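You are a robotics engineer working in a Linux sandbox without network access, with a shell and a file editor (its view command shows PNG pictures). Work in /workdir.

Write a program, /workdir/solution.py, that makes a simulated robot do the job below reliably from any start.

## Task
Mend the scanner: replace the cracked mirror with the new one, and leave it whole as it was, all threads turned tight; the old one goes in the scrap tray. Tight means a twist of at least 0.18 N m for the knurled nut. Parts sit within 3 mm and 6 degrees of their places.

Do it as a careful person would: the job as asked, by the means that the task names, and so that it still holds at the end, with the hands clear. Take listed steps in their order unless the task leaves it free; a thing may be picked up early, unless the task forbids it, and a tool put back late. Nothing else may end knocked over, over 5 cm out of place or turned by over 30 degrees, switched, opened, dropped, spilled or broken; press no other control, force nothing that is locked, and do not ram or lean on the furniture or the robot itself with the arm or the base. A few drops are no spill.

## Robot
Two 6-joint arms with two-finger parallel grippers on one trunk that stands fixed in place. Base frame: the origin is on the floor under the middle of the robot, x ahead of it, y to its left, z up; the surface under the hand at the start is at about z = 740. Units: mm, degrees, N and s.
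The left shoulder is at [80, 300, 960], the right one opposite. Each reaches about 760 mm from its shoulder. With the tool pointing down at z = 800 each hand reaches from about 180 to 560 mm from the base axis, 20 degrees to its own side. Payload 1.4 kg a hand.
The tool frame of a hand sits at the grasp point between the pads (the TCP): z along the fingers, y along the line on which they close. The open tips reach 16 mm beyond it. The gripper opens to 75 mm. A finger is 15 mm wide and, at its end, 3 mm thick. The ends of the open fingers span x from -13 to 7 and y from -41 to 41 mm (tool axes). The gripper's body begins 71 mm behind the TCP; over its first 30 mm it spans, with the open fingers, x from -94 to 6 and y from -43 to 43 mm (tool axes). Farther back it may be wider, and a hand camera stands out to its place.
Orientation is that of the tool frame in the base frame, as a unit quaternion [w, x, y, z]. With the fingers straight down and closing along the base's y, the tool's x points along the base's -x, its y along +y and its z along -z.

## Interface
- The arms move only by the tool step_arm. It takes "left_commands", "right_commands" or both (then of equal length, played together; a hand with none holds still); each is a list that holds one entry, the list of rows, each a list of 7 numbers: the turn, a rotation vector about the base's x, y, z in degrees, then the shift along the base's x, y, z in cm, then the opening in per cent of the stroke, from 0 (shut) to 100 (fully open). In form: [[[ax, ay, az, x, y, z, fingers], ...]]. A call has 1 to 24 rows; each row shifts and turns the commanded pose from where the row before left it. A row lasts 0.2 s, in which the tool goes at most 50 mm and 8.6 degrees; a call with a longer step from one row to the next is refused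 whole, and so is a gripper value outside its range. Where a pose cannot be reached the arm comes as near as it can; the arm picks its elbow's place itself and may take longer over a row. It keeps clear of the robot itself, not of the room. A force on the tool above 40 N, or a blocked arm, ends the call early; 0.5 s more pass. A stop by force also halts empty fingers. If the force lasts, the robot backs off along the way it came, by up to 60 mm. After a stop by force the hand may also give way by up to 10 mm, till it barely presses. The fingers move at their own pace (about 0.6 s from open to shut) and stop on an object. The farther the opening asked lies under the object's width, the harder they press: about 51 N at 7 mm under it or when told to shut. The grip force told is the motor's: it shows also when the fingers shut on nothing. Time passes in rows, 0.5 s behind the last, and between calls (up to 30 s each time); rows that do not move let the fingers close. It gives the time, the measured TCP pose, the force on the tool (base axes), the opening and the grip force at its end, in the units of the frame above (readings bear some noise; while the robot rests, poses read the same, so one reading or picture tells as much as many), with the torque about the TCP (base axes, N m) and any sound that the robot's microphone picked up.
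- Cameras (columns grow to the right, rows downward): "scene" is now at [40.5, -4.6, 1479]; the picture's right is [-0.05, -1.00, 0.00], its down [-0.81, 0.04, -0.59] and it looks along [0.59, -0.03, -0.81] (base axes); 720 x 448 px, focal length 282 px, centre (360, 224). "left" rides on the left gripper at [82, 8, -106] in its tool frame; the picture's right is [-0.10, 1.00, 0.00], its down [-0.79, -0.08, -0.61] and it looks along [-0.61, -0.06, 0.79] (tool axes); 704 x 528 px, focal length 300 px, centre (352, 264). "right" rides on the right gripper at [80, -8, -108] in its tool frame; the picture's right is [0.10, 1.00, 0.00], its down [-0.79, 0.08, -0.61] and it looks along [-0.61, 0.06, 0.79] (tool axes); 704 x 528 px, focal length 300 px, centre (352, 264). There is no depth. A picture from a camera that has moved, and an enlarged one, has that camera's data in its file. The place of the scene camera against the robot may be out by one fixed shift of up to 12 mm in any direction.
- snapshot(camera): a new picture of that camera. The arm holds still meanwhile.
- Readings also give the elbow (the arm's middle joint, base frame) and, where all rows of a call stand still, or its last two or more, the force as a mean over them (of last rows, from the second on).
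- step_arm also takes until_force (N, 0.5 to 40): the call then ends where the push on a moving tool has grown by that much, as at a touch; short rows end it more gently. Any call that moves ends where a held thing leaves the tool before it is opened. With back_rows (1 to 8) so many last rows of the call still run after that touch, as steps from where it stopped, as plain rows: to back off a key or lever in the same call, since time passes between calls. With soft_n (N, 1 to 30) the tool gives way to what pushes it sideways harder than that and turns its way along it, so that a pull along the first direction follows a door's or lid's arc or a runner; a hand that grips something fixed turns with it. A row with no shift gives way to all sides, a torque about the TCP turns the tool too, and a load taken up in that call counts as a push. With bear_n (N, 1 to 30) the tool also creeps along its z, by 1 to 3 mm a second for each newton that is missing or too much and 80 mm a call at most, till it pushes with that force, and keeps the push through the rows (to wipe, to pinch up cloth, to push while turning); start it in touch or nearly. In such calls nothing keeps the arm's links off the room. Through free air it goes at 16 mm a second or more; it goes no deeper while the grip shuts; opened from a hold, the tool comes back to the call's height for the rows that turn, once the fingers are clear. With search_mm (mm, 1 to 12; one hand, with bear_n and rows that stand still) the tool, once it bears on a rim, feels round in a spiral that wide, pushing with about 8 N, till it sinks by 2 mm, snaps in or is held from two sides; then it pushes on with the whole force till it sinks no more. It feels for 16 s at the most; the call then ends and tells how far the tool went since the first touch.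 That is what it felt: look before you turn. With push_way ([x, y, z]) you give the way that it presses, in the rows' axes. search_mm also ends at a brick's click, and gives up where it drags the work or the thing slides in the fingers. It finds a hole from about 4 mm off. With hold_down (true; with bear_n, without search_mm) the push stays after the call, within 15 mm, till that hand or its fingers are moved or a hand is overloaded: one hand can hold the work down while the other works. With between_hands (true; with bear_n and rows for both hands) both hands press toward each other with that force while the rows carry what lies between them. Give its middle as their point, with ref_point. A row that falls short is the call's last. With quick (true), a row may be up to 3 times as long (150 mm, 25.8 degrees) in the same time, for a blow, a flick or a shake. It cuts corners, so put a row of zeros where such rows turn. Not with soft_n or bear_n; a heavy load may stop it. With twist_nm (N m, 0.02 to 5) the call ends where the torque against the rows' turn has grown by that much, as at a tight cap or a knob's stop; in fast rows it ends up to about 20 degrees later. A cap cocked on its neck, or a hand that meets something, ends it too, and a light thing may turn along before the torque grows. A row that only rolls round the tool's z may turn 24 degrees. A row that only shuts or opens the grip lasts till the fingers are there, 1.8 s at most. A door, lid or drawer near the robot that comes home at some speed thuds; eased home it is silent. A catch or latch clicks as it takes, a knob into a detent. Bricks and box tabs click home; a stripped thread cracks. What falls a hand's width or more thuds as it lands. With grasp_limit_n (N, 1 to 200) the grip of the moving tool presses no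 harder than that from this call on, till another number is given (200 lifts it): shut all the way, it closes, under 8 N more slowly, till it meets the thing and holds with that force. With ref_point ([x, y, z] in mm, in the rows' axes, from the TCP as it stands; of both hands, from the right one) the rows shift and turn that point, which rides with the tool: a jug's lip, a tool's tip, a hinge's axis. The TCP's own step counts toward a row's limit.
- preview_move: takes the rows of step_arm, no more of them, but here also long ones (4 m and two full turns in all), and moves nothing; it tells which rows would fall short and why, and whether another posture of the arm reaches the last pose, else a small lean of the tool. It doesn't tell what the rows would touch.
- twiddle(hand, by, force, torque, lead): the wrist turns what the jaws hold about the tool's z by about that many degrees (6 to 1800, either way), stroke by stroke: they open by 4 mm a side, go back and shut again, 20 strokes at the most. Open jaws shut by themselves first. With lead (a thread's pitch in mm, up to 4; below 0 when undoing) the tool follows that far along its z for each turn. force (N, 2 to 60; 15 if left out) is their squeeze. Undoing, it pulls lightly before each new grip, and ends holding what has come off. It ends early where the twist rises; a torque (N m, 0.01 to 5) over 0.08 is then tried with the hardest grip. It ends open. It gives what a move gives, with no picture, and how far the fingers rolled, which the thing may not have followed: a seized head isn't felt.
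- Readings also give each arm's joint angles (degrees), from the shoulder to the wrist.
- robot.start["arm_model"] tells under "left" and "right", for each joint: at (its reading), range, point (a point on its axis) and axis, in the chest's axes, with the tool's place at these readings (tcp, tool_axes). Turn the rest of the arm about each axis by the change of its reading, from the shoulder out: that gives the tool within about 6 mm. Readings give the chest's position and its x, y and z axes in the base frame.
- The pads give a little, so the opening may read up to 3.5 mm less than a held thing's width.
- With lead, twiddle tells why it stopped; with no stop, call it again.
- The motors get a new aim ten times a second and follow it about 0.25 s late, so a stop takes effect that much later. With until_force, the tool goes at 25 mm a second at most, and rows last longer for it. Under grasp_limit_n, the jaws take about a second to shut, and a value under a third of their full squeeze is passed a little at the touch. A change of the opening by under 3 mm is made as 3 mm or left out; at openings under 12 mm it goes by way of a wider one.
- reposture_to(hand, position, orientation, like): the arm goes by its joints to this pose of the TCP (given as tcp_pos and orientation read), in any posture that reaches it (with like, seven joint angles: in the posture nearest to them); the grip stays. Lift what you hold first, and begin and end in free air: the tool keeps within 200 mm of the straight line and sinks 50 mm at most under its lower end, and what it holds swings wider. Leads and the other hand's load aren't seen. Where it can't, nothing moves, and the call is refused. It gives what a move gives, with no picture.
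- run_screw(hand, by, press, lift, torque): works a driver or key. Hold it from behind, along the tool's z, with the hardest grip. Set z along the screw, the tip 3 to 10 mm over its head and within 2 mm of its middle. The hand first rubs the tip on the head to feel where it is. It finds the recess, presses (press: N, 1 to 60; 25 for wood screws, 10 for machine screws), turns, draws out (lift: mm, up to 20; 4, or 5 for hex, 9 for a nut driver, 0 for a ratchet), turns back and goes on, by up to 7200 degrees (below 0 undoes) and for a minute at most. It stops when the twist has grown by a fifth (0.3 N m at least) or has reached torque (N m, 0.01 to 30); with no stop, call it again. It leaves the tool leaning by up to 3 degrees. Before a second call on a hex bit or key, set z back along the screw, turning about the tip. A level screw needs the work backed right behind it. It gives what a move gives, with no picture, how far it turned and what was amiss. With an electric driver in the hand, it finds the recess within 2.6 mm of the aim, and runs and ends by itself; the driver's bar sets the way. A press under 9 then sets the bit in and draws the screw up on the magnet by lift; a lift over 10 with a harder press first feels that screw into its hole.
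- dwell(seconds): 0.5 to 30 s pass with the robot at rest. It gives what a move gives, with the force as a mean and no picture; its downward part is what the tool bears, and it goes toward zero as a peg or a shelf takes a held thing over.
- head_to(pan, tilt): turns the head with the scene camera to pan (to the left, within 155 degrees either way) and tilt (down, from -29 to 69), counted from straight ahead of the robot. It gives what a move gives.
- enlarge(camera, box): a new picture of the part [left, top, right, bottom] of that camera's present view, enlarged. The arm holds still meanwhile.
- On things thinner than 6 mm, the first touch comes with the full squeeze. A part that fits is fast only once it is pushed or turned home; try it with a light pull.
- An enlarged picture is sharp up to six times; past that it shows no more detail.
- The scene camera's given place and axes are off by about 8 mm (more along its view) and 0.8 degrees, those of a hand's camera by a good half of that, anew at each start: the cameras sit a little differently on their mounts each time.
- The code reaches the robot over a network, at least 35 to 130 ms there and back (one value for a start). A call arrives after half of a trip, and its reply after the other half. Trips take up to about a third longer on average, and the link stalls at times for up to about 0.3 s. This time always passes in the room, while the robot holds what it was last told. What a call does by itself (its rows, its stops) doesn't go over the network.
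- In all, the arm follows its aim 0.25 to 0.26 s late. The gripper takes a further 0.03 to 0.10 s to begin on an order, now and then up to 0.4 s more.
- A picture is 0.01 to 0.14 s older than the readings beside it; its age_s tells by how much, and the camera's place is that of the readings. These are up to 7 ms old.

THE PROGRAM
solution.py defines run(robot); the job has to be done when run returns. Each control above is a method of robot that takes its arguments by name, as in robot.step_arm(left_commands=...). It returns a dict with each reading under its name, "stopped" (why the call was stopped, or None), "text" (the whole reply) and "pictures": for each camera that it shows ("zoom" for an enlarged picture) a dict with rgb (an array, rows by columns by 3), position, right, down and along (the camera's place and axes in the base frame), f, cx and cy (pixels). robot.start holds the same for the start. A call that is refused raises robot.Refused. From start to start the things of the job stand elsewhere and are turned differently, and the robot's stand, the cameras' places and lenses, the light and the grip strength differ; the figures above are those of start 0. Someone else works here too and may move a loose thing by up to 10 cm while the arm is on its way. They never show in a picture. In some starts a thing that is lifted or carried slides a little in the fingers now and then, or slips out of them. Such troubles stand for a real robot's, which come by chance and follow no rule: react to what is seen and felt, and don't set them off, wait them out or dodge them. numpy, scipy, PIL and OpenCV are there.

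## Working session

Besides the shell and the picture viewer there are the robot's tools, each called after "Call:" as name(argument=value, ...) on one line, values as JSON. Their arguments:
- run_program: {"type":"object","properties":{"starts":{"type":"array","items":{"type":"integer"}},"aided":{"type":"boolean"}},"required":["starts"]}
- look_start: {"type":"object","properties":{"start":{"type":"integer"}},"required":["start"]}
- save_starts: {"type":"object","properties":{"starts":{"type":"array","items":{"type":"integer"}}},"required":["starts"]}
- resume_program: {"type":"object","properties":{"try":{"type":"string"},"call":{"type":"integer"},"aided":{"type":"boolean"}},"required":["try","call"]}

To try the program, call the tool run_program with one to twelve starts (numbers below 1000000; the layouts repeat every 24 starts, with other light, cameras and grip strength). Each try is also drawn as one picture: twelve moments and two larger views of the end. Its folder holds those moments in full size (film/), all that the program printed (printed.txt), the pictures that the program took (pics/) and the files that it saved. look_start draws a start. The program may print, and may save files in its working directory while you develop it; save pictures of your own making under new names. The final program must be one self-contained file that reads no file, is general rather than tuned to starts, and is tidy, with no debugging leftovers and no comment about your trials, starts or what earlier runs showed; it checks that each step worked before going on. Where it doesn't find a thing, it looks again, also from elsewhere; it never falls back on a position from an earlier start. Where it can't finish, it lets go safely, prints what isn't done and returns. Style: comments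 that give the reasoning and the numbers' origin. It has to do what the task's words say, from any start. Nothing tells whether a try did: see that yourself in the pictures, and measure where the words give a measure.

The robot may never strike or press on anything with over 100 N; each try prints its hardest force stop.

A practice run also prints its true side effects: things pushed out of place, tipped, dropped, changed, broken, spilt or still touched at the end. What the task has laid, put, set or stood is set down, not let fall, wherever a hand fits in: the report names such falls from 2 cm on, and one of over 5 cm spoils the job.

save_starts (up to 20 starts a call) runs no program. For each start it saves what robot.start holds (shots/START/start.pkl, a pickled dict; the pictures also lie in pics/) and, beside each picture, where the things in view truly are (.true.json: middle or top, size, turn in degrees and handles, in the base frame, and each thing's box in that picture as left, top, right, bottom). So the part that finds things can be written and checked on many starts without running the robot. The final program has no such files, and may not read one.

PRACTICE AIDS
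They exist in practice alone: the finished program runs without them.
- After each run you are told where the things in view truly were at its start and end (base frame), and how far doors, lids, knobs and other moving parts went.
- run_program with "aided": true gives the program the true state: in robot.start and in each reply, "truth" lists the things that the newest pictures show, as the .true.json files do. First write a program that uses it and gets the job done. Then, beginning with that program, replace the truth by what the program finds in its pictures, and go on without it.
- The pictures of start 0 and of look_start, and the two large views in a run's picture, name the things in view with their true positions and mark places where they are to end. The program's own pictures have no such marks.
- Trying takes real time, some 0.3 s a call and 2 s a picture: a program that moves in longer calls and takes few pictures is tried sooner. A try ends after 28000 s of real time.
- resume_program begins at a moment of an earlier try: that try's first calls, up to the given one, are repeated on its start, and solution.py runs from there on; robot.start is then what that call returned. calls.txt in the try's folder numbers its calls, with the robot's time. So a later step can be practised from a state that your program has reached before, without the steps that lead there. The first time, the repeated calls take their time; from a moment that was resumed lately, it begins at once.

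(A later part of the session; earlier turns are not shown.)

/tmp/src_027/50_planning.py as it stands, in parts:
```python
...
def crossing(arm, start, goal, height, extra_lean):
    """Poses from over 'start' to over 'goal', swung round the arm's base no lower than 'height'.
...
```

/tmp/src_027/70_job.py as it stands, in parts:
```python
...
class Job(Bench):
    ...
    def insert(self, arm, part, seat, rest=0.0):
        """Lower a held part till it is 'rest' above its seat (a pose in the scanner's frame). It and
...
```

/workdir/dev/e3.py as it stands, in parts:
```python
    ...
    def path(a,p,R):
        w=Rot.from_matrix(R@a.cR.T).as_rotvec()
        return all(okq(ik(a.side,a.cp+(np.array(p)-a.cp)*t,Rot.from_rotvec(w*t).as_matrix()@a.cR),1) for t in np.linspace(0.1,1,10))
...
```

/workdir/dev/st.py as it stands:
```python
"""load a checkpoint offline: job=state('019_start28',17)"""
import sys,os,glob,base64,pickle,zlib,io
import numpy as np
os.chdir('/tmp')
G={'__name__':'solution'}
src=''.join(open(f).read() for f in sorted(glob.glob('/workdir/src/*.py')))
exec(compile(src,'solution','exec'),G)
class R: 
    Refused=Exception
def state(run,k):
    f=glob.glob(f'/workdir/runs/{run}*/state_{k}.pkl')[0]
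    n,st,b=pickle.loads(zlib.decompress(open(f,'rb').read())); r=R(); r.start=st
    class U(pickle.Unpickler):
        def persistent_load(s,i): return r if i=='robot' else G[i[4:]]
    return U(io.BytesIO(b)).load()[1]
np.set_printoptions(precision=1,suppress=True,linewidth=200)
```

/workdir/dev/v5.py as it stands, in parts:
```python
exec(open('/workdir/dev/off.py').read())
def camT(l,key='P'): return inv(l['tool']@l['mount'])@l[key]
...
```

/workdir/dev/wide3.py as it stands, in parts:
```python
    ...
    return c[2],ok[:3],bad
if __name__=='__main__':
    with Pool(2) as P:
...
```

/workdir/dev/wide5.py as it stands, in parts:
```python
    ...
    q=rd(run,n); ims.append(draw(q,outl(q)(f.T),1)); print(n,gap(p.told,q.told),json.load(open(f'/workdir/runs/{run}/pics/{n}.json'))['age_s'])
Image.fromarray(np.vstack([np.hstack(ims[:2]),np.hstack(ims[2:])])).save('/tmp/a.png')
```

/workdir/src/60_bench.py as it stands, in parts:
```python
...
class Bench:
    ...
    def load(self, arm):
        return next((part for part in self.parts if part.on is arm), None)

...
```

Call:
run_program(starts=[72,73,74,75,76,77,78,79,80,81,82,83], aided=true)

```text
start 72: the program ran to its end; ended at 583 s after 318 calls; force stops 0; side effects: none; picture: runs/028_start72/film.png
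truly, at the start (base frame, mm): scanner body middle [504.0, -289.0, 800.0], turned -83.0 degrees; mirror middle [650.0, -280.0, 764.0], turned 129.0 degrees; light shield middle [504.0, -289.0, 795.0], turned -83.0 degrees; scanner window middle [504.0, -289.0, 812.0], turned -83.0 degrees; laser head middle [504.0, -289.0, 854.0], turned -83.0 degrees; knurled nut middle [498.0, -238.0, 854.0], turned -83.0 degrees; knurled nut middle [511.0, -341.0, 854.0], turned -83.0 degrees; cracked mirror middle [504.0, -289.0, 810.0], turned -83.0 degrees; scan scrap top [562.0, -98.0, 744.0], turned -106.0 degrees; scrap tray middle [562.0, -98.0, 755.0], turned -106.0 degrees
truly, at the end (base frame, mm): scanner body middle [504.0, -289.0, 800.0], turned -83.0 degrees; mirror middle [650.0, -280.0, 764.0], turned 129.0 degrees; light shield middle [504.0, -289.0, 795.0], turned -83.0 degrees; scanner window middle [503.0, -289.0, 812.0], turned -83.0 degrees; laser head middle [501.0, -279.0, 876.0], turned -81.0 degrees; knurled nut middle [440.0, -173.0, 747.0], turned 104.0 degrees; knurled nut middle [446.0, -512.0, 747.0], turned -33.0 degrees; cracked mirror middle [504.0, -289.0, 810.0], turned -83.0 degrees; scan scrap top [562.0, -98.0, 744.0], turned -106.0 degrees; scrap tray middle [562.0, -98.0, 755.0], turned -106.0 degrees; leaflet middle [835.0, -186.0, 873.0], turned -92.0 degrees
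drop1 nut row 3/7 at [127.  63.] rest [ 88.  31. -39.] tilt 0 z [740.0, 755.0]
While trying to take a nut off: dropped on purpose.
drop2 nut row 2/7 at [-113.   36.] rest [-220.   82.  -39.] tilt 180 z [740.0, 755.0]
drop3 laser head row 1/12 at [61. -1.] rest [ 4. -2. 90.] tilt 0 z [860.0, 893.0]
stopped at step 8
calls 318 t 582.5

start 73: the program ran to its end; ended at 609 s after 333 calls; force stops 0; side effects: scan nut on the floor; picture: runs/028_start73/film.png
truly, at the start (base frame, mm): scanner body middle [495.0, -231.0, 800.0], turned -82.0 degrees; mirror middle [653.0, -197.0, 764.0], turned -175.0 degrees; light shield middle [495.0, -231.0, 795.0], turned -82.0 degrees; scanner window middle [495.0, -231.0, 812.0], turned -82.0 degrees; laser head middle [495.0, -231.0, 854.0], turned -82.0 degrees; knurled nut middle [487.0, -179.0, 854.0], turned -82.0 degrees; knurled nut middle [502.0, -282.0, 854.0], turned -82.0 degrees; cracked mirror middle [495.0, -231.0, 810.0], turned -82.0 degrees; scan scrap top [526.0, -19.0, 744.0], turned 65.0 degrees; scrap tray middle [526.0, -19.0, 755.0], turned 65.0 degrees
truly, at the end (base frame, mm): scanner body middle [495.0, -231.0, 800.0], turned -82.0 degrees; mirror middle [653.0, -197.0, 764.0], turned -175.0 degrees; light shield middle [495.0, -231.0, 795.0], turned -89.0 degrees; scanner window middle [495.0, -232.0, 812.0], turned -98.0 degrees; laser head middle [369.0, -281.0, 756.0], turned -84.0 degrees; knurled nut middle [446.0, -385.0, 747.0], turned 12.0 degrees; cracked mirror middle [495.0, -231.0, 810.0], turned -82.0 degrees; scan scrap top [526.0, -19.0, 744.0], turned 65.0 degrees; scrap tray middle [526.0, -19.0, 755.0], turned 65.0 degrees; leaflet middle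 [807.0, -180.0, 873.0], turned -91.0 degrees
drop1 nut row 1/7 at [94. 26.] rest [-344.  278. -779.] tilt 180 z [0.0, 15.0]
drop2 nut row 2/17 at [-69.   4.] rest [-146.   69.  -39.] tilt 180 z [740.0, 755.0]
drop3 laser head row 2/13 at [-88.  32.] rest [-33. 131. -30.] tilt 180 z [740.0, 772.0]
drop4 window row 1/9 at [46. 31.] rest [-1. -0. 26.] tilt 0 z [786.0, 838.0]
stopped at step 8
calls 333 t 608.3

start 74: the program ran to its end; ended at 267 s after 139 calls; force stops 0; side effects: none; picture: runs/028_start74/film.png
truly, at the start (base frame, mm): scanner body middle [450.0, -145.0, 800.0], turned -102.0 degrees; mirror middle [603.0, -217.0, 764.0], turned 120.0 degrees; light shield middle [450.0, -145.0, 795.0], turned -102.0 degrees; scanner window middle [450.0, -145.0, 812.0], turned -102.0 degrees; laser head middle [450.0, -145.0, 854.0], turned -102.0 degrees; knurled nut middle [461.0, -94.0, 854.0], turned -102.0 degrees; knurled nut middle [439.0, -196.0, 854.0], turned -102.0 degrees; cracked mirror middle [450.0, -145.0, 810.0], turned -102.0 degrees; scan scrap top [499.0, 52.0, 744.0], turned -57.0 degrees; scrap tray middle [499.0, 52.0, 755.0], turned -57.0 degrees
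truly, at the end (base frame, mm): scanner body middle [450.0, -145.0, 800.0], turned -102.0 degrees; mirror middle [603.0, -217.0, 764.0], turned 120.0 degrees; light shield middle [450.0, -145.0, 795.0], turned -102.0 degrees; scanner window middle [450.0, -145.0, 812.0], turned -102.0 degrees; laser head middle [450.0, -145.0, 854.0], turned -102.0 degrees; knurled nut middle [429.0, -89.0, 793.0], turned 126.0 degrees; knurled nut middle [439.0, -195.0, 854.0], turned -102.0 degrees; cracked mirror middle [450.0, -145.0, 810.0], turned -102.0 degrees; scan scrap top [499.0, 52.0, 744.0], turned -57.0 degrees; scrap tray middle [499.0, 52.0, 755.0], turned -57.0 degrees; leaflet middle [796.0, -51.0, 873.0], turned -85.0 degrees
drop1 nut row 6/23 at [46. 35.] rest [48. 19.  7.] tilt 180 z [786.0, 801.0]
stopped at step 8
calls 139 t 266.4

start 75: the program ran to its end; ended at 697 s after 392 calls; force stops 0; side effects: none; picture: runs/028_start75/film.png
truly, at the start (base frame, mm): scanner body middle [537.0, -282.0, 800.0], turned -125.0 degrees; mirror middle [575.0, -426.0, 764.0], turned 16.0 degrees; light shield middle [536.0, -282.0, 795.0], turned -125.0 degrees; scanner window middle [536.0, -282.0, 812.0], turned -125.0 degrees; laser head middle [536.0, -282.0, 854.0], turned -125.0 degrees; knurled nut middle [566.0, -239.0, 854.0], turned -125.0 degrees; knurled nut middle [507.0, -325.0, 854.0], turned -125.0 degrees; cracked mirror middle [536.0, -282.0, 810.0], turned -125.0 degrees; scan scrap top [511.0, 47.0, 744.0], turned -86.0 degrees; scrap tray middle [511.0, 47.0, 755.0], turned -86.0 degrees
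truly, at the end (base frame, mm): scanner body middle [536.0, -282.0, 800.0], turned -126.0 degrees; mirror middle [575.0, -426.0, 764.0], turned 16.0 degrees; light shield middle [536.0, -282.0, 795.0], turned -127.0 degrees; scanner window middle [537.0, -282.0, 812.0], turned -113.0 degrees; laser head middle [411.0, -486.0, 756.0], turned -160.0 degrees; knurled nut middle [473.0, -172.0, 747.0], turned 40.0 degrees; knurled nut middle [490.0, -347.0, 750.0], turned -77.0 degrees; cracked mirror middle [536.0, -282.0, 810.0], turned -127.0 degrees; scan scrap top [511.0, 47.0, 744.0], turned -86.0 degrees; leaflet middle [802.0, -69.0, 873.0], turned -104.0 degrees; scrap tray middle [511.0, 47.0, 755.0], turned -86.0 degrees
drop1 nut row 2/14 at [52. 29.] rest [ 52. 101. -39.] tilt 180 z [740.0, 755.0]
drop2 nut row 8/21 at [-87.  -2.] rest [-82. -11. -36.] tilt 34 z [734.0, 766.0]
drop3 laser head row 5/11 at [-185.  -27.] rest [-147.  -38.  -30.] tilt 0 z [740.0, 772.0]
While trying to take the laser head off: dropped on purpose.
drop4 window row 1/8 at [-14.  48.] rest [ -2. -13.  26.] tilt 0 z [786.0, 838.0]
stopped at step 8
calls 392 t 696.5

start 76: the program ran to its end; ended at 889 s after 538 calls; force stops 0; side effects: scan window on the floor; picture: runs/028_start76/film.png
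truly, at the start (base frame, mm): scanner body middle [461.0, -65.0, 800.0], turned -95.0 degrees; mirror middle [575.0, -60.0, 764.0], turned -149.0 degrees; light shield middle [461.0, -65.0, 795.0], turned -95.0 degrees; scanner window middle [461.0, -65.0, 812.0], turned -95.0 degrees; laser head middle [461.0, -65.0, 854.0], turned -95.0 degrees; knurled nut middle [465.0, -14.0, 854.0], turned -95.0 degrees; knurled nut middle [456.0, -117.0, 854.0], turned -95.0 degrees; cracked mirror middle [461.0, -65.0, 810.0], turned -95.0 degrees; scan scrap top [552.0, 259.0, 744.0], turned -91.0 degrees; scrap tray middle [552.0, 259.0, 755.0], turned -91.0 degrees
truly, at the end (base frame, mm): scanner body middle [462.0, -65.0, 800.0], turned -93.0 degrees; mirror middle [575.0, -60.0, 764.0], turned -149.0 degrees; light shield middle [462.0, -65.0, 795.0], turned -93.0 degrees; laser head middle [411.0, -253.0, 764.0], turned -98.0 degrees; knurled nut middle [257.0, 31.0, 747.0], turned -118.0 degrees; knurled nut middle [444.0, -209.0, 748.0], turned -106.0 degrees; cracked mirror middle [462.0, -65.0, 810.0], turned -94.0 degrees; scan scrap top [552.0, 259.0, 744.0], turned -91.0 degrees
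drop1 nut row 2/14 at [49. 27.] rest [ 76. 193. -39.] tilt 180 z [740.0, 755.0]
drop2 nut row 10/19 at [-107.   -6.] rest [-101.  -22.  -39.] tilt 0 z [740.0, 755.0]
While trying to take a nut off: dropped on purpose.
drop3 laser head row 6/12 at [-198.   32.] rest [-194.   24.  -22.] tilt 16 z [734.0, 793.0]
drop4 window row 2/7 at [-2. 87.] rest [-1030.  -490.  -760.] tilt 0 z [0.0, 52.0]
While trying to take the window off: dropped on purpose.
While trying to take the window off: the window is lost.
While trying to take the window off: the window is lost.
While trying to take the window off: the window is lost.
While trying to take the window off: the window is lost.
While trying to take the window off: the window is lost.
While trying to take the window off: the window is lost.
While trying to take the window off: the window is lost.
Not done: take the window off; take the light shield off; see which way the mirror faces; put the cracked mirror in the scrap tray; fit the new mirror; fit the light shield; fit the window; fit the laser head; put a nut on and turn it tight; put a nut on and turn it tight.
calls 538 t 888.8

start 77: the program ran to its end; ended at 1077 s after 613 calls; force stops 0; side effects: none; picture: runs/028_start77/film.png
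truly, at the start (base frame, mm): scanner body middle [487.0, 31.0, 800.0], turned -178.0 degrees; mirror middle [520.0, -178.0, 764.0], turned 131.0 degrees; light shield middle [487.0, 31.0, 795.0], turned -178.0 degrees; scanner window middle [487.0, 31.0, 812.0], turned -178.0 degrees; laser head middle [487.0, 31.0, 854.0], turned -178.0 degrees; knurled nut middle [539.0, 32.0, 854.0], turned -178.0 degrees; knurled nut middle [435.0, 29.0, 854.0], turned -178.0 degrees; cracked mirror middle [487.0, 31.0, 810.0], turned -178.0 degrees; scan scrap top [606.0, 251.0, 744.0], turned -64.0 degrees; scrap tray middle [606.0, 251.0, 755.0], turned -64.0 degrees
truly, at the end (base frame, mm): scanner body middle [488.0, 31.0, 800.0], turned -177.0 degrees; mirror middle [520.0, -178.0, 764.0], turned 131.0 degrees; light shield middle [460.0, 263.0, 749.0], turned 173.0 degrees; scanner window middle [401.0, 206.0, 768.0], turned -155.0 degrees; laser head middle [476.0, 120.0, 756.0], turned 173.0 degrees; knurled nut middle [429.0, 130.0, 747.0], turned 61.0 degrees; knurled nut middle [356.0, 29.0, 747.0], turned 48.0 degrees; cracked mirror middle [612.0, 252.0, 768.0], turned -95.0 degrees; scan scrap top [607.0, 251.0, 744.0], turned -64.0 degrees; scrap tray middle [607.0, 251.0, 755.0], turned -64.0 degrees; magnifying glass middle [880.0, 340.0, 749.0], turned -85.0 degrees; leaflet middle [783.0, -153.0, 873.0], turned -105.0 degrees
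drop1 nut row 4/8 at [-50. 105.] rest [-48.  76. -39.] tilt 0 z [740.0, 755.0]
While trying to take a nut off: dropped on purpose.
drop2 nut row 8/20 at [-94.  -2.] rest [-73. 100. -39.] tilt 0 z [740.0, 755.0]
While trying to take a nut off: dropped on purpose.
drop3 laser head row 3/12 at [ -9. 116.] rest [-26.  87. -30.] tilt 180 z [740.0, 772.0]
drop4 window row 1/11 at [-16.  59.] rest [-97. 177. -18.] tilt 90 z [739.0, 797.0]
drop5 light shield row 6/11 at [ -6. 208.] rest [-19. 165. -37.] tilt 0 z [740.0, 758.0]
While trying to take the light shield off: dropped on purpose.
drop6 cracked mirror row 15/24 at [ 23. 227.] rest [  3. 201. -22.] tilt 0 z [740.0, 788.0]
While trying to put the cracked mirror in the scrap tray: dropped on purpose.
stopped at step 8
calls 613 t 1077.0

start 78: the program ran to its end; ended at 688 s after 400 calls; force stops 0; side effects: none; picture: runs/028_start78/film.png
truly, at the start (base frame, mm): scanner body middle [463.0, -395.0, 800.0], turned -168.0 degrees; mirror middle [430.0, -524.0, 764.0], turned 160.0 degrees; light shield middle [463.0, -395.0, 795.0], turned -168.0 degrees; scanner window middle [463.0, -395.0, 812.0], turned -168.0 degrees; laser head middle [463.0, -395.0, 854.0], turned -168.0 degrees; knurled nut middle [514.0, -385.0, 854.0], turned -168.0 degrees; knurled nut middle [413.0, -406.0, 854.0], turned -168.0 degrees; cracked mirror middle [463.0, -395.0, 810.0], turned -168.0 degrees; scan scrap top [429.0, -161.0, 744.0], turned -65.0 degrees; scrap tray middle [429.0, -161.0, 755.0], turned -65.0 degrees; leaflet middle [682.0, -245.0, 873.0], turned -90.0 degrees
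truly, at the end (base frame, mm): scanner body middle [463.0, -397.0, 800.0], turned -167.0 degrees; mirror middle [430.0, -524.0, 764.0], turned 160.0 degrees; light shield middle [463.0, -397.0, 795.0], turned -168.0 degrees; scanner window middle [463.0, -396.0, 812.0], turned -167.0 degrees; laser head middle [345.0, -4.0, 756.0], turned -100.0 degrees; knurled nut middle [443.0, -243.0, 747.0], turned 106.0 degrees; knurled nut middle [342.0, -438.0, 747.0], turned -104.0 degrees; cracked mirror middle [463.0, -397.0, 810.0], turned -168.0 degrees; scan scrap top [428.0, -161.0, 744.0], turned -66.0 degrees; scrap tray middle [428.0, -161.0, 755.0], turned -66.0 degrees; leaflet middle [682.0, -245.0, 873.0], turned -90.0 degrees
drop1 nut row 1/24 at [52.  8.] rest [  9. 151. -39.] tilt 180 z [740.0, 755.0]
drop2 nut row 8/19 at [-93. -12.] rest [-88. -11. -39.] tilt 0 z [740.0, 755.0]
While trying to take a nut off: dropped on purpose.
drop3 laser head row 4/17 at [ 28. 154.] rest [ 25. 101. -30.] tilt 0 z [740.0, 772.0]
While trying to take the laser head off: dropped on purpose.
drop4 window row 1/9 at [-28.  46.] rest [-3. -2. 26.] tilt 0 z [786.0, 838.0]
stopped at step 8
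calls 400 t 688.0

start 79: the program ran to its end; ended at 747 s after 401 calls; force stops 0; side effects: none; picture: runs/028_start79/film.png
truly, at the start (base frame, mm): scanner body middle [488.0, -70.0, 800.0], turned -22.0 degrees; mirror middle [474.0, -222.0, 764.0], turned -27.0 degrees; light shield middle [488.0, -70.0, 795.0], turned -22.0 degrees; scanner window middle [488.0, -70.0, 812.0], turned -22.0 degrees; laser head middle [488.0, -70.0, 854.0], turned -22.0 degrees; knurled nut middle [440.0, -50.0, 854.0], turned -22.0 degrees; knurled nut middle [536.0, -89.0, 854.0], turned -22.0 degrees; cracked mirror middle [488.0, -70.0, 810.0], turned -22.0 degrees; scan scrap top [538.0, 96.0, 744.0], turned -81.0 degrees; scrap tray middle [538.0, 96.0, 755.0], turned -81.0 degrees
truly, at the end (base frame, mm): scanner body middle [488.0, -70.0, 800.0], turned -22.0 degrees; mirror middle [481.0, -251.0, 764.0], turned -19.0 degrees; light shield middle [488.0, -69.0, 795.0], turned -22.0 degrees; scanner window middle [423.0, -46.0, 812.0], turned 51.0 degrees; laser head middle [444.0, -217.0, 761.0], turned 22.0 degrees; knurled nut middle [398.0, -55.0, 747.0], turned 28.0 degrees; knurled nut middle [366.0, -136.0, 747.0], turned 59.0 degrees; cracked mirror middle [488.0, -69.0, 810.0], turned -23.0 degrees; scan scrap top [538.0, 96.0, 744.0], turned -81.0 degrees; scrap tray middle [538.0, 96.0, 755.0], turned -81.0 degrees; leaflet middle [767.0, -111.0, 873.0], turned -94.0 degrees
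drop1 nut row 3/15 at [76. -0.] rest [ 81.  13. -39.] tilt 180 z [740.0, 755.0]
drop2 nut row 3/9 at [42. 67.] rest [-25.  58. -39.] tilt 0 z [740.0, 755.0]
While trying to take a nut off: dropped on purpose.
While trying to take a nut off: no way is found to move the nut.
drop3 laser head row 1/14 at [-27.  64.] rest [-22. 147. -25.] tilt 122 z [719.0, 803.0]
drop4 window row 3/9 at [116. -23.] rest [63. -3. 26.] tilt 5 z [783.0, 841.0]
stopped at step 8
calls 401 t 746.8

start 80: the program ran to its end; ended at 380 s after 186 calls; force stops 0; side effects: none; picture: runs/028_start80/film.png
truly, at the start (base frame, mm): scanner body middle [467.0, -108.0, 800.0], turned -25.0 degrees; mirror middle [439.0, -379.0, 764.0], turned -60.0 degrees; light shield middle [467.0, -108.0, 795.0], turned -25.0 degrees; scanner window middle [467.0, -108.0, 812.0], turned -25.0 degrees; laser head middle [467.0, -108.0, 854.0], turned -25.0 degrees; knurled nut middle [420.0, -86.0, 854.0], turned -25.0 degrees; knurled nut middle [514.0, -130.0, 854.0], turned -25.0 degrees; cracked mirror middle [467.0, -108.0, 810.0], turned -25.0 degrees; scan scrap top [427.0, 132.0, 744.0], turned -120.0 degrees; scrap tray middle [427.0, 132.0, 755.0], turned -120.0 degrees
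truly, at the end (base frame, mm): scanner body middle [467.0, -108.0, 800.0], turned -25.0 degrees; mirror middle [439.0, -379.0, 764.0], turned -60.0 degrees; light shield middle [467.0, -108.0, 795.0], turned -25.0 degrees; scanner window middle [467.0, -108.0, 812.0], turned -25.0 degrees; laser head middle [467.0, -108.0, 854.0], turned -25.0 degrees; knurled nut middle [392.0, -70.0, 747.0], turned 67.0 degrees; knurled nut middle [514.0, -130.0, 854.0], turned -25.0 degrees; cracked mirror middle [467.0, -108.0, 810.0], turned -25.0 degrees; scan scrap top [427.0, 132.0, 744.0], turned -120.0 degrees
drop1 nut row 5/13 at [98. -4.] rest [ 75.  -2. -39.] tilt 0 z [740.0, 755.0]
While trying to take a nut off: dropped on purpose.
While trying to take a nut off: no way is found to move the nut.
While trying to take a nut off: no way is found to move the nut.
While trying to take a nut off: no way is found to move the nut.
While trying to take a nut off: no way is found to move the nut.
While trying to take a nut off: no way is found to move the nut.
While trying to take a nut off: no way is found to move the nut.
While trying to take a nut off: no way is found to move the nut.
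Not done: take a nut off; take a nut off; take the laser head off; take the window off; take the light shield off; see which way the mirror faces; put the cracked mirror in the scrap tray; fit the new mirror; fit the light shield; fit the window; fit the laser head; put a nut on and turn it tight; put a nut on and turn it tight.
calls 186 t 379.9

start 81: the program ran to its end; ended at 622 s after 349 calls; force stops 0; side effects: none; picture: runs/028_start81/film.png
truly, at the start (base frame, mm): scanner body middle [382.0, -205.0, 800.0], turned -58.0 degrees; mirror middle [575.0, -216.0, 764.0], turned 86.0 degrees; light shield middle [382.0, -205.0, 795.0], turned -58.0 degrees; scanner window middle [382.0, -205.0, 812.0], turned -58.0 degrees; laser head middle [382.0, -205.0, 854.0], turned -58.0 degrees; knurled nut middle [355.0, -161.0, 854.0], turned -58.0 degrees; knurled nut middle [410.0, -249.0, 854.0], turned -58.0 degrees; cracked mirror middle [382.0, -205.0, 810.0], turned -58.0 degrees; scan scrap top [478.0, -16.0, 744.0], turned -112.0 degrees; scrap tray middle [478.0, -16.0, 755.0], turned -112.0 degrees
truly, at the end (base frame, mm): scanner body middle [382.0, -206.0, 800.0], turned -58.0 degrees; mirror middle [575.0, -216.0, 764.0], turned 86.0 degrees; light shield middle [382.0, -206.0, 795.0], turned -58.0 degrees; scanner window middle [382.0, -206.0, 812.0], turned -58.0 degrees; laser head middle [260.0, -341.0, 756.0], turned -53.0 degrees; knurled nut middle [218.0, -16.0, 747.0], turned 48.0 degrees; knurled nut middle [455.0, -407.0, 747.0], turned 18.0 degrees; cracked mirror middle [382.0, -206.0, 810.0], turned -58.0 degrees; scan scrap top [478.0, -16.0, 744.0], turned -112.0 degrees
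drop1 nut row 4/15 at [86.  9.] rest [248.  45. -39.] tilt 180 z [740.0, 755.0]
drop2 nut row 1/6 at [-111.    9.] rest [-211.   58.  -39.] tilt 0 z [740.0, 755.0]
While trying to take a nut off: dropped on purpose.
drop3 laser head row 3/11 at [-88.  69.] rest [-50. 183. -30.] tilt 0 z [740.0, 772.0]
While trying to take the laser head off: dropped on purpose.
While trying to take the laser head off: the right hand was stopped: out of reach.
While trying to take the laser head off: the right hand was stopped: out of reach.
While trying to take the laser head off: the right hand was stopped: out of reach.
While trying to take the laser head off: the right hand was stopped: out of reach.
While trying to take the laser head off: the right hand was stopped: out of reach.
While trying to take the laser head off: the right hand was stopped: out of reach.
While trying to take the laser head off: the right hand was stopped: out of reach.
Not done: take the laser head off; take the window off; take the light shield off; see which way the mirror faces; put the cracked mirror in the scrap tray; fit the new mirror; fit the light shield; fit the window; fit the laser head; put a nut on and turn it tight; put a nut on and turn it tight.
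calls 349 t 621.9

start 82: the program ran to its end; ended at 803 s after 439 calls; force stops 0; side effects: scan nut on the floor; picture: runs/028_start82/film.png
truly, at the start (base frame, mm): scanner body middle [377.0, -111.0, 800.0], turned -137.0 degrees; mirror middle [583.0, -148.0, 764.0], turned -54.0 degrees; light shield middle [377.0, -111.0, 795.0], turned -137.0 degrees; scanner window middle [377.0, -111.0, 812.0], turned -137.0 degrees; laser head middle [377.0, -111.0, 854.0], turned -137.0 degrees; knurled nut middle [415.0, -75.0, 854.0], turned -137.0 degrees; knurled nut middle [339.0, -146.0, 854.0], turned -137.0 degrees; cracked mirror middle [377.0, -111.0, 810.0], turned -137.0 degrees; scan scrap top [458.0, 92.0, 744.0], turned 104.0 degrees; scrap tray middle [458.0, 92.0, 755.0], turned 104.0 degrees
truly, at the end (base frame, mm): scanner body middle [377.0, -111.0, 800.0], turned -137.0 degrees; mirror middle [583.0, -148.0, 764.0], turned -54.0 degrees; light shield middle [377.0, -111.0, 795.0], turned -137.0 degrees; scanner window middle [378.0, -111.0, 812.0], turned -137.0 degrees; laser head middle [377.0, -111.0, 854.0], turned -137.0 degrees; knurled nut middle [348.0, 19.0, 747.0], turned 130.0 degrees; knurled nut middle [939.0, 628.0, 7.0], turned 101.0 degrees; cracked mirror middle [377.0, -111.0, 810.0], turned -137.0 degrees; scan scrap top [459.0, 92.0, 744.0], turned 104.0 degrees
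drop1 nut row 14/24 at [61. 58.] rest [124. 107. -39.] tilt 0 z [740.0, 755.0]
While trying to take a nut off: dropped on purpose.
drop2 nut row 1/7 at [-74. -51.] rest [ 921.  157. -779.] tilt 0 z [0.0, 15.0]
While trying to take a nut off: dropped on purpose.
While trying to take a nut off: the nut is lost.
While trying to take a nut off: the nut is lost.
While trying to take a nut off: the nut is lost.
While trying to take a nut off: the nut is lost.
While trying to take a nut off: the nut is lost.
While trying to take a nut off: the nut is lost.
While trying to take a nut off: the nut is lost.
Not done: take a nut off; take the laser head off; take the window off; take the light shield off; see which way the mirror faces; put the cracked mirror in the scrap tray; fit the new mirror; fit the light shield; fit the window; fit the laser head; put a nut on and turn it tight; put a nut on and turn it tight.
calls 439 t 803.1

start 83: the program ran to its end; ended at 781 s after 481 calls; force stops 0; side effects: scan rotor worn was dropped, not set down; picture: runs/028_start83/film.png
truly, at the start (base frame, mm): scanner body middle [506.0, -284.0, 800.0], turned -119.0 degrees; mirror middle [342.0, -141.0, 764.0], turned -120.0 degrees; light shield middle [506.0, -284.0, 795.0], turned -119.0 degrees; scanner window middle [506.0, -284.0, 812.0], turned -119.0 degrees; laser head middle [506.0, -284.0, 854.0], turned -119.0 degrees; knurled nut middle [531.0, -239.0, 854.0], turned -119.0 degrees; knurled nut middle [480.0, -329.0, 854.0], turned -119.0 degrees; cracked mirror middle [506.0, -284.0, 810.0], turned -119.0 degrees; scan scrap top [516.0, 6.0, 744.0], turned 2.0 degrees; scrap tray middle [516.0, 6.0, 755.0], turned 2.0 degrees
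truly, at the end (base frame, mm): scanner body middle [506.0, -284.0, 800.0], turned -119.0 degrees; mirror middle [342.0, -141.0, 764.0], turned -120.0 degrees; scanner window middle [352.0, -321.0, 766.0], turned -94.0 degrees; laser head middle [401.0, -168.0, 761.0], turned -147.0 degrees; knurled nut middle [469.0, -151.0, 747.0], turned 120.0 degrees; knurled nut middle [449.0, -454.0, 747.0], turned 35.0 degrees; cracked mirror middle [515.0, -85.0, 757.0], turned -56.0 degrees; scan scrap top [516.0, 6.0, 744.0], turned 2.0 degrees; scrap tray middle [516.0, 6.0, 755.0], turned 2.0 degrees; leaflet middle [746.0, -166.0, 873.0], turned -91.0 degrees
drop1 nut row 13/21 at [91. 75.] rest [ 88.  62. -39.] tilt 0 z [740.0, 755.0]
While trying to take a nut off: dropped on purpose.
drop2 nut row 3/17 at [-72.  -7.] rest [-173.  -38.  -39.] tilt 180 z [740.0, 755.0]
drop3 laser head row 1/10 at [-63.  17.] rest [ 58. 137. -25.] tilt 121 z [715.0, 807.0]
drop4 window row 4/9 at [-102.   77.] rest [-103.  112.  -20.] tilt 180 z [740.0, 792.0]
drop5 light shield row 10/17 at [-162.   29.] rest [-133.   15.  -37.] tilt 0 z [740.0, 758.0]
While trying to take the light shield off: dropped on purpose.
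drop6 cracked mirror row 12/24 at [131. 140.] rest [182.  83. -29.] tilt 95 z [731.0, 783.0]
stopped at step 8
calls 481 t 781.2
```

```bash
cd /workdir
cat > dev/fall.py <<'E'
import pickle,glob,sys,numpy as np,cv2
sys.path.insert(0,'/workdir/dev')
from st import *
def logs(run='028'):
    out={}
    for f in sorted(glob.glob(f'/workdir/runs/{run}_*/log.pkl')):
        for e in pickle.load(open(f,'rb')): out.setdefault((f.split('/')[-2][-2:],e['tag']),[]).append(e)
    return out
def pic(e):
    p=G['Picture'](dict(rgb=e['rgb'],f=e['f'],cx=e['centre'][0]+.5,cy=e['centre'][1]+.5,right=[1,0,0],down=[0,1,0],along=[0,0,1],position=[0,0,0])); p.raw=e['rgb']; return p
if __name__=='__main__':
    ims=[]
    for k,v in logs().items():
        print(k,v[0]['name'],v[0]['truth']['tilt'],len(v))
        e=v[1]; im=cv2.resize(e['rgb'][...,::-1],(352,264),interpolation=cv2.INTER_AREA).copy()
        cv2.putText(im,f"{k[0]} {k[1]} {e['truth']['tilt']}",(3,14),0,.5,(0,255,255),1); ims.append(im)
    while len(ims)%5: ims.append(ims[0]*0)
    cv2.imwrite('/tmp/a.png',np.vstack([np.hstack(ims[i:i+5]) for i in range(0,len(ims),5)]))
E
python3 dev/fall.py
```

```text
('72', 'drop2') nut 180 6
('72', 'drop3') laser head 0 6
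('73', 'drop2') nut 180 6
('73', 'drop3') laser head 180 6
('73', 'drop4') window 0 6
('74', 'drop1') nut 180 6
('75', 'drop1') nut 180 6
('75', 'drop2') nut 34 6
('75', 'drop4') window 0 6
('76', 'drop1') nut 180 6
('76', 'drop3') laser head 16 6
('77', 'drop3') laser head 180 6
('77', 'drop4') window 90 6
('78', 'drop1') nut 180 6
('78', 'drop4') window 0 6
('79', 'drop1') nut 180 6
('79', 'drop3') laser head 122 6
('79', 'drop4') window 5 6
('81', 'drop1') nut 180 6
('83', 'drop2') nut 180 6
('83', 'drop3') laser head 121 6
('83', 'drop4') window 180 6
('83', 'drop6') cracked mirror 95 6
```

View /tmp/a.png

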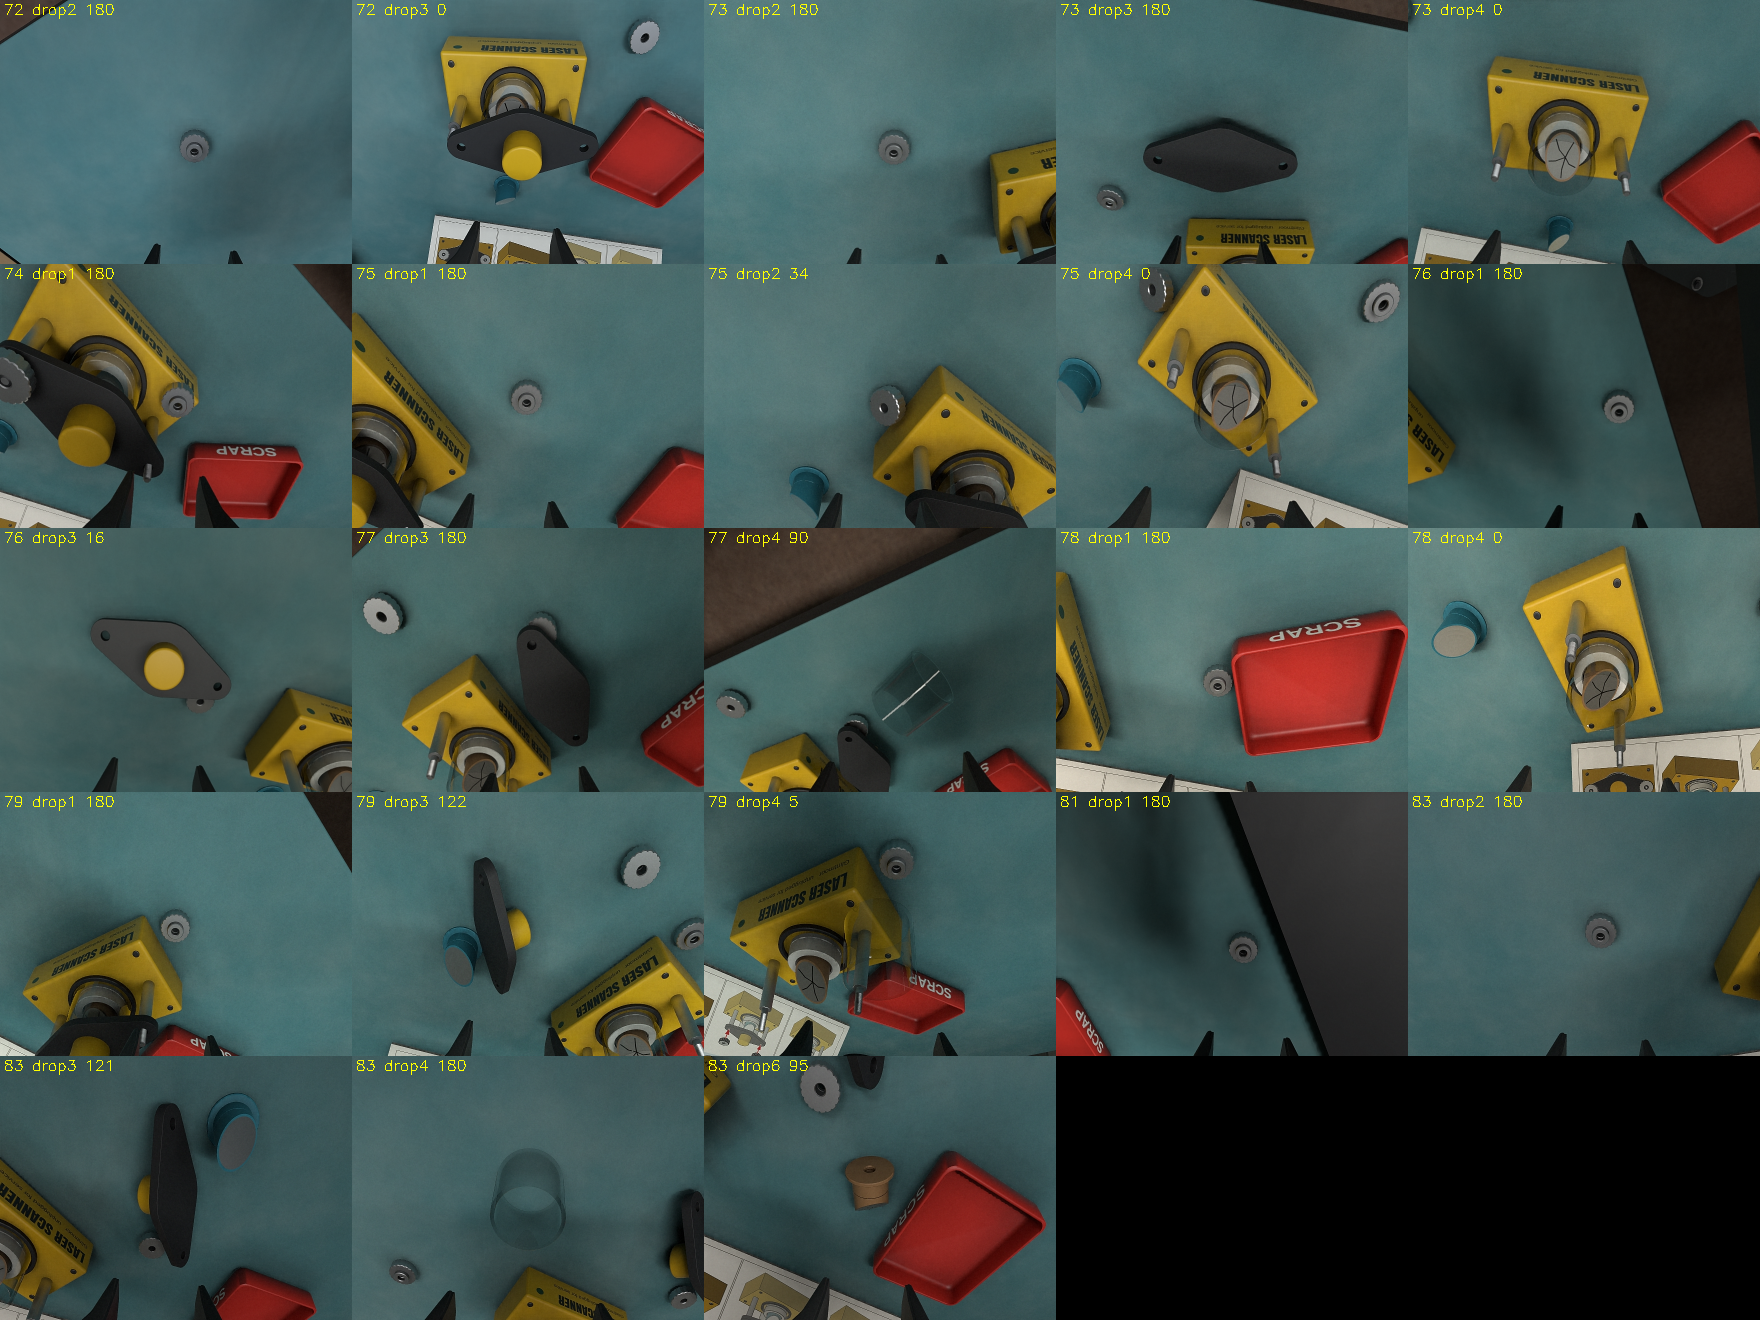

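```bash
cd /workdir && for f in $(grep -l -E "left the tool|isn't in the fingers|isn't standing" runs/019*/trace.txt runs/026*/trace.txt runs/027*/trace.txt); do echo "## $f"; grep -n -B3 -A1 -E "! call.*left the tool|TROUBLE.*(isn't in the fingers|isn't standing)" $f | cut -c1-170 | head -14; done
```

```text
## runs/019_start27/trace.txt
242-      fit#65 reach 12 n 119 share 0.84 [ 0.1 -0.1  1.  -0.1  0.5 -0.2] 0.1s
243-  < sight_held right laser head  = None F[ 7.6  0.  -0.9] Tz -0.03 w 30.8 part-in-body [ 1.1 -0.3 34.6 -0.1 -0.  -0. ]
244-> set_down right laser head [405.0 -495.0 740.0 y20] False call 263 t 492.1
245:      ! call 265 t 495.9 stopped in row 10 (right hand): the held thing left the tool; the commanded pose is now the measured one | heard: thud
246-!!! TROUBLE the right hand was stopped: stopped in row 10 (right hand): the held thing left the tool; the commanded pose is now the measured one
## runs/019_start29/trace.txt
210- < sight_seated left nut (0.3 0.3 3 0.3 0.3 0.1) {'lifts': (-3, 0, 3)} = [53.2 -3.0 66.2 y-0] 
211- < swing left nut 35 33.7 22.1 16  = (True 118.7) F[-8.8  2.4  0.4] Tz -0.12 w 25.4
212- < swing left nut 35 -86.3 38.6 23  = (True 117.1) F[-3.   1.   2.1] Tz 0.06 w 38.3
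213:      ! call 255 t 438.7 stopped in row 7 (left hand): the held thing left the tool; the commanded pose is now the measured one | 
214- < swing left nut 35 33.7 22.1 16  = (False 61.2) F[ 0.4 -1.9  0.7] Tz -0.13 w 19.5
215- < swing left nut 35 -86.3 38.6 23  = (True 60.7) F[-0.6  0.2  1.7] Tz 0.01 w 38.6
216:      ! call 259 t 446.0 stopped in row 8 (left hand): the held thing left the tool; the commanded pose is now the measured one | 
217- < swing left nut 35 33.7 22.1 16  = (False 80.8) F[-2.2  0.5 -0.4] Tz -0.01 w 23.8
--
220- < sight_body left  = True [500.8  33.1  30.2]
221-      fit#76 reach 3 n 21 share 0.30 [ 3.2 -3.   2.9 -0.   0.1 -0. ] 0.1s
222- < sight_seated left nut (0.3 0.3 3 0.3 0.3 0.1) {'lifts': (-3, 0, 3)} = None 
223:      ! call 265 t 453.6 stopped in row 8 (left hand): the held thing left the tool; the commanded pose is now the measured one | 
224- < swing left nut 35 33.7 22.1 16  = (False 84.5) F[-3.2  1.4 -0.1] Tz -0.33 w 19.8
## runs/019_start34/trace.txt
255-      fit#76 reach 2 n 164 share 0.90 [ 0.2 -0.  -0.1  0.  -0.1 -0.1] 0.0s
256-      fit#77 reach 12 n 166 share 0.91 [ 0.2 -0.  -0.2  0.  -0.2  0.2] 0.2s
257- < sight_held right light shield  = None F[-2.7  0.4 -0.7] Tz 0.00 w 45.6 part-in-body [-214.  -221.2  101.7   -0.     0.2  -53.2]
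258:      ! call 285 t 473.6 stopped in row 4 (right hand): the held thing left the tool; the commanded pose is now the measured one | heard: thud
259-!!! TROUBLE the right hand was stopped: stopped in row 4 (right hand): the held thing left the tool; the commanded pose is now the measured one
## runs/027_start49/trace.txt
187-      fit#57 reach 120 n 35 share 0.80 [ 1.8 -2.2 -0.6  0.   0.  -0.3] 0.7s
188-      fit#58 reach 10 n 59 share 0.60 [-0.2  0.5  0.8  0.   0.   1.9] 0.1s
189- < sight right nut  = False [481.8 -361.3 738.3 y-10.3 t0.0][([422.0, -105.0, 747.0], 11.0, 0), ([483.0, -358.0, 747.0], -126.0, 0)]
190:!!! TROUBLE the nut isn't standing where it was put
191-> recover call 244 t 484.8
--
207-      fit#63 reach 2 n 50 share 0.79 [ 0.1 -0.  -0.1 -0.1  0.2  0.2] 0.0s
208-      fit#64 reach 12 n 50 share 0.79 [ 0.1 -0.  -0.1 -0.1  0.2  0.2] 0.2s
209- < sight_held right nut  = None F[-0.9 -0.1 -1.2] Tz -0.02 w 26.1 part-in-body [ -75.8   31.5   39.6    0.3    0.2 -107.5]
210:      ! call 268 t 520.5 stopped in row 5 (right hand): the held thing left the tool; the commanded pose is now the measured one | heard: thud
211-!!! TROUBLE the right hand was stopped: stopped in row 5 (right hand): the held thing left the tool; the commanded pose is now the measured one
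## runs/027_start56/trace.txt
213-      fit#64 reach 12 n 131 share 0.86 [ 0.  -0.   1.4 -0.1 -0.   0. ] 0.2s
214-  < sight_held right laser head  = None F[-0.  -0.1 -2.1] Tz 0.00 w 30.7 part-in-body [-0.1 -1.1 34.4  0.5 -0.3  0.3]
215-> set_down right laser head [315.0 -210.0 740.0 y150.0 t0.0] False call 282 t 551.5
216:      ! call 284 t 555.3 stopped in row 8 (right hand): the held thing left the tool; the commanded pose is now the measured one | 
217-!!! TROUBLE the right hand was stopped: stopped in row 8 (right hand): the held thing left the tool; the commanded pose is now the measured one
## runs/027_start57/trace.txt
97-      fit#32 reach 12 n 47 share 0.78 [ 0.5 -0.   1.3 -0.1  0.4 -0. ] 0.2s
98-  < sight_held right nut  = None F[-0.  -0.1 -1.9] Tz 0.03 w 25.4 part-in-body [-0.2 -0.3 32.7  0.4  0.1  0.1]
99-> set_down right nut [315.0 -90.0 740.0 y170.0 t0.0] False call 124 t 239.1
100:      ! call 126 t 243.0 stopped in row 12 (right hand): the held thing left the tool; the commanded pose is now the measured one | heard: thud
101-!!! TROUBLE the right hand was stopped: stopped in row 12 (right hand): the held thing left the tool; the commanded pose is now the measured one
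```

```bash
cd /workdir && grep -n -m2 -B7 "TROUBLE the right hand was stopped: out of reach" runs/028_start81/trace.txt | cut -c1-420; grep -n -m1 -B7 "no way is found" runs/028_start80/trace.txt | cut -c1-200; grep -h -B2 "has been moved" runs/019*/trace.txt runs/027*/trace.txt | grep -E "TROUBLE" | sort | uniq -c; grep -n -E "reach 120.*" runs/027_start5[38]/trace.txt runs/019_start2[78]/trace.txt -A2 | grep "< sight" | cut -c1-150 | head -20
```

```text
231-< sight right laser head False  = True [267.2 -337.3 741.7 y127.7 t0.0][([260.0, -341.0, 756.0], -53.0, 0)]
232-> plan laser head None range(0, 360, 10) call 313 t 569.0
233-< plan laser head None range(0, 360, 10)  = (right 15 220 [330.0 -405.0 740.0 y120.0 t0.0] True) 
234-> pick right laser head 15 220 call 313 t 569.0
235-      fit#70 reach 10 n 174 share 0.96 [-0.5  1.6 -2.9  0.1 -0.  -0.2] 0.1s
236- < sight right laser head  = True [266.3 -338.7 738.9 y127.5 t0.0][([260.0, -341.0, 756.0], -53.0, 0)]
237-      ! call 321 t 586.7  | right hand out of reach, approached as far as the arm can: row 1 (row 1: the arm would meet the robot's body; short by 6.0 mm and 0.0 degrees)
238:!!! TROUBLE the right hand was stopped: out of reach
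239-> recover call 321 t 586.7
240- < grip 49.8  = None F[-0.5  0.1  0.5] Tz 0.01 w 49.6
241-=== step 3 take the laser head off call 324 t 593.5
242-      ! call 325 t 594.8  | right hand out of reach, approached as far as the arm can: row 3 (row 3: the arm would meet the robot's body; short by 21.0 mm and 1.0 degrees)
243:!!! TROUBLE the right hand was stopped: out of reach
106-      fit#33 reach 10 n 46 share 0.57 [-12.1   7.2   0.8   0.   -0.    0.9] 0.1s
107-      fit#34 reach 120 n 32 share 0.78 [-13.2   6.8  -0.7   0.   -0.   -0.8] 0.7s
108-      fit#35 reach 10 n 56 share 0.70 [ 0.1  0.1  0.4  0.   0.  -3.6] 0.1s
109-< sight right nut False  = True [385.3 -65.5 739.7 y177.0 t0.0][([392.0, -70.0, 747.0], 67.0, 0), ([514.0, -130.0, 854.0], -25.0, 0)]
110-      fit#36 reach 10 n 59 share 0.73 [-0.1  0.7 -0.7  0.1  0.  -2.1] 0.1s
111-< sight right nut False  = True [385.3 -66.2 739.0 y174.9 t0.0][([392.0, -70.0, 747.0], 67.0, 0), ([514.0, -130.0, 854.0], -25.0, 0)]
112-> plan nut None range(0, 360, 10) call 145 t 273.7
113:!!! TROUBLE no way is found to move the nut
      2 !!! TROUBLE the cracked mirror has been moved
      1 !!! TROUBLE the new mirror has been moved
      1 !!! TROUBLE the nut has been moved
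      1 !!! TROUBLE the window has been moved
runs/027_start53/trace.txt-20- < sight left scrap tray True  = True [627.4 257.4 735.6 y115.1 t0.0][([606.0, 251.0, 755.0], -64.0, 0)]
runs/027_start53/trace.txt-24- < sight left new mirror True  = True [540.4 -172.8 740.8 y130.8 t0.0][([520.0, -178.0, 764.0], 131.0, 0), ([487.0, 31.0
runs/027_start53/trace.txt-367- < sight left cracked mirror  = True [481.0 339.2 739.9 y-70.4 t0.0][([520.0, -178.0, 764.0], 131.0, 0), ([461.0, 330.0
runs/027_start53/trace.txt-418-< sight right new mirror False  = True [526.7 -175.6 738.0 y131.0 t0.0][([520.0, -178.0, 764.0], 131.0, 0), ([615.0, 25
runs/027_start53/trace.txt-557-< sight left nut False  = True [364.2 24.6 738.5 y5.6 t0.0][([429.0, 131.0, 747.0], -57.0, 0), ([354.0, 26.0, 747.0], -
runs/027_start58/trace.txt-24- < sight right scrap tray True  = True [458.6 91.8 738.1 y104.2 t0.0][([458.0, 92.0, 755.0], 104.0, 0)]
runs/027_start58/trace.txt-28- < sight right new mirror True  = True [579.7 -153.2 741.7 y-54.0 t0.0][([583.0, -148.0, 764.0], -54.0, 0), ([377.0, -11
runs/027_start58/trace.txt-189- < sight right nut  = True [390.9 -239.9 739.4 y24.1 t0.0][([348.0, 2.0, 747.0], 42.0, 0), ([395.0, -236.0, 747.0], -90
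runs/027_start58/trace.txt-421- < sight right window  = True [332.4 -407.6 739.2 y17.6 t0.0][([333.0, -404.0, 766.0], -168.0, 0)]
runs/019_start27/trace.txt-16- < sight right scrap tray True  = True [503.4 57.9 736.4 y96][([511.0, 47.0, 755.0], -86.0, 0)]
runs/019_start27/trace.txt-20- < sight right new mirror True  = True [572.9 -418.8 740.7 y17][([576.0, -426.0, 764.0], 16.0, 0), ([537.0, -282.0, 810.
runs/019_start27/trace.txt-253-< sight right laser head False  = True [410.8 -480.1 741.9 y-167][([412.0, -483.0, 756.0], -168.0, 0)]
runs/019_start27/trace.txt-607- < sight right nut  = True [402.4 -189.6 738.2 y134][([409.0, -195.0, 747.0], -54.0, 0), ([507.0, -325.0, 854.0], 164.0
runs/019_start28/trace.txt-16- < sight right scrap tray True  = True [540.1 270.3 739.6 y88][([552.0, 259.0, 755.0], -91.0, 0)]
runs/019_start28/trace.txt-20- < sight right new mirror True  = True [562.8 -55.2 741.2 y-150][([575.0, -60.0, 764.0], -149.0, 0), ([461.0, -65.0, 810
runs/019_start28/trace.txt-332- < sight left cracked mirror  = True [426.1 66.6 737.3 y-36][([575.0, -60.0, 764.0], -149.0, 0), ([437.0, 65.0, 764.0],
runs/019_start28/trace.txt-617- < sight right nut  = True [439.4 -195.2 738.5 y-47][([362.0, -20.0, 747.0], -18.0, 0), ([450.0, -197.0, 747.0], -150.0
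```

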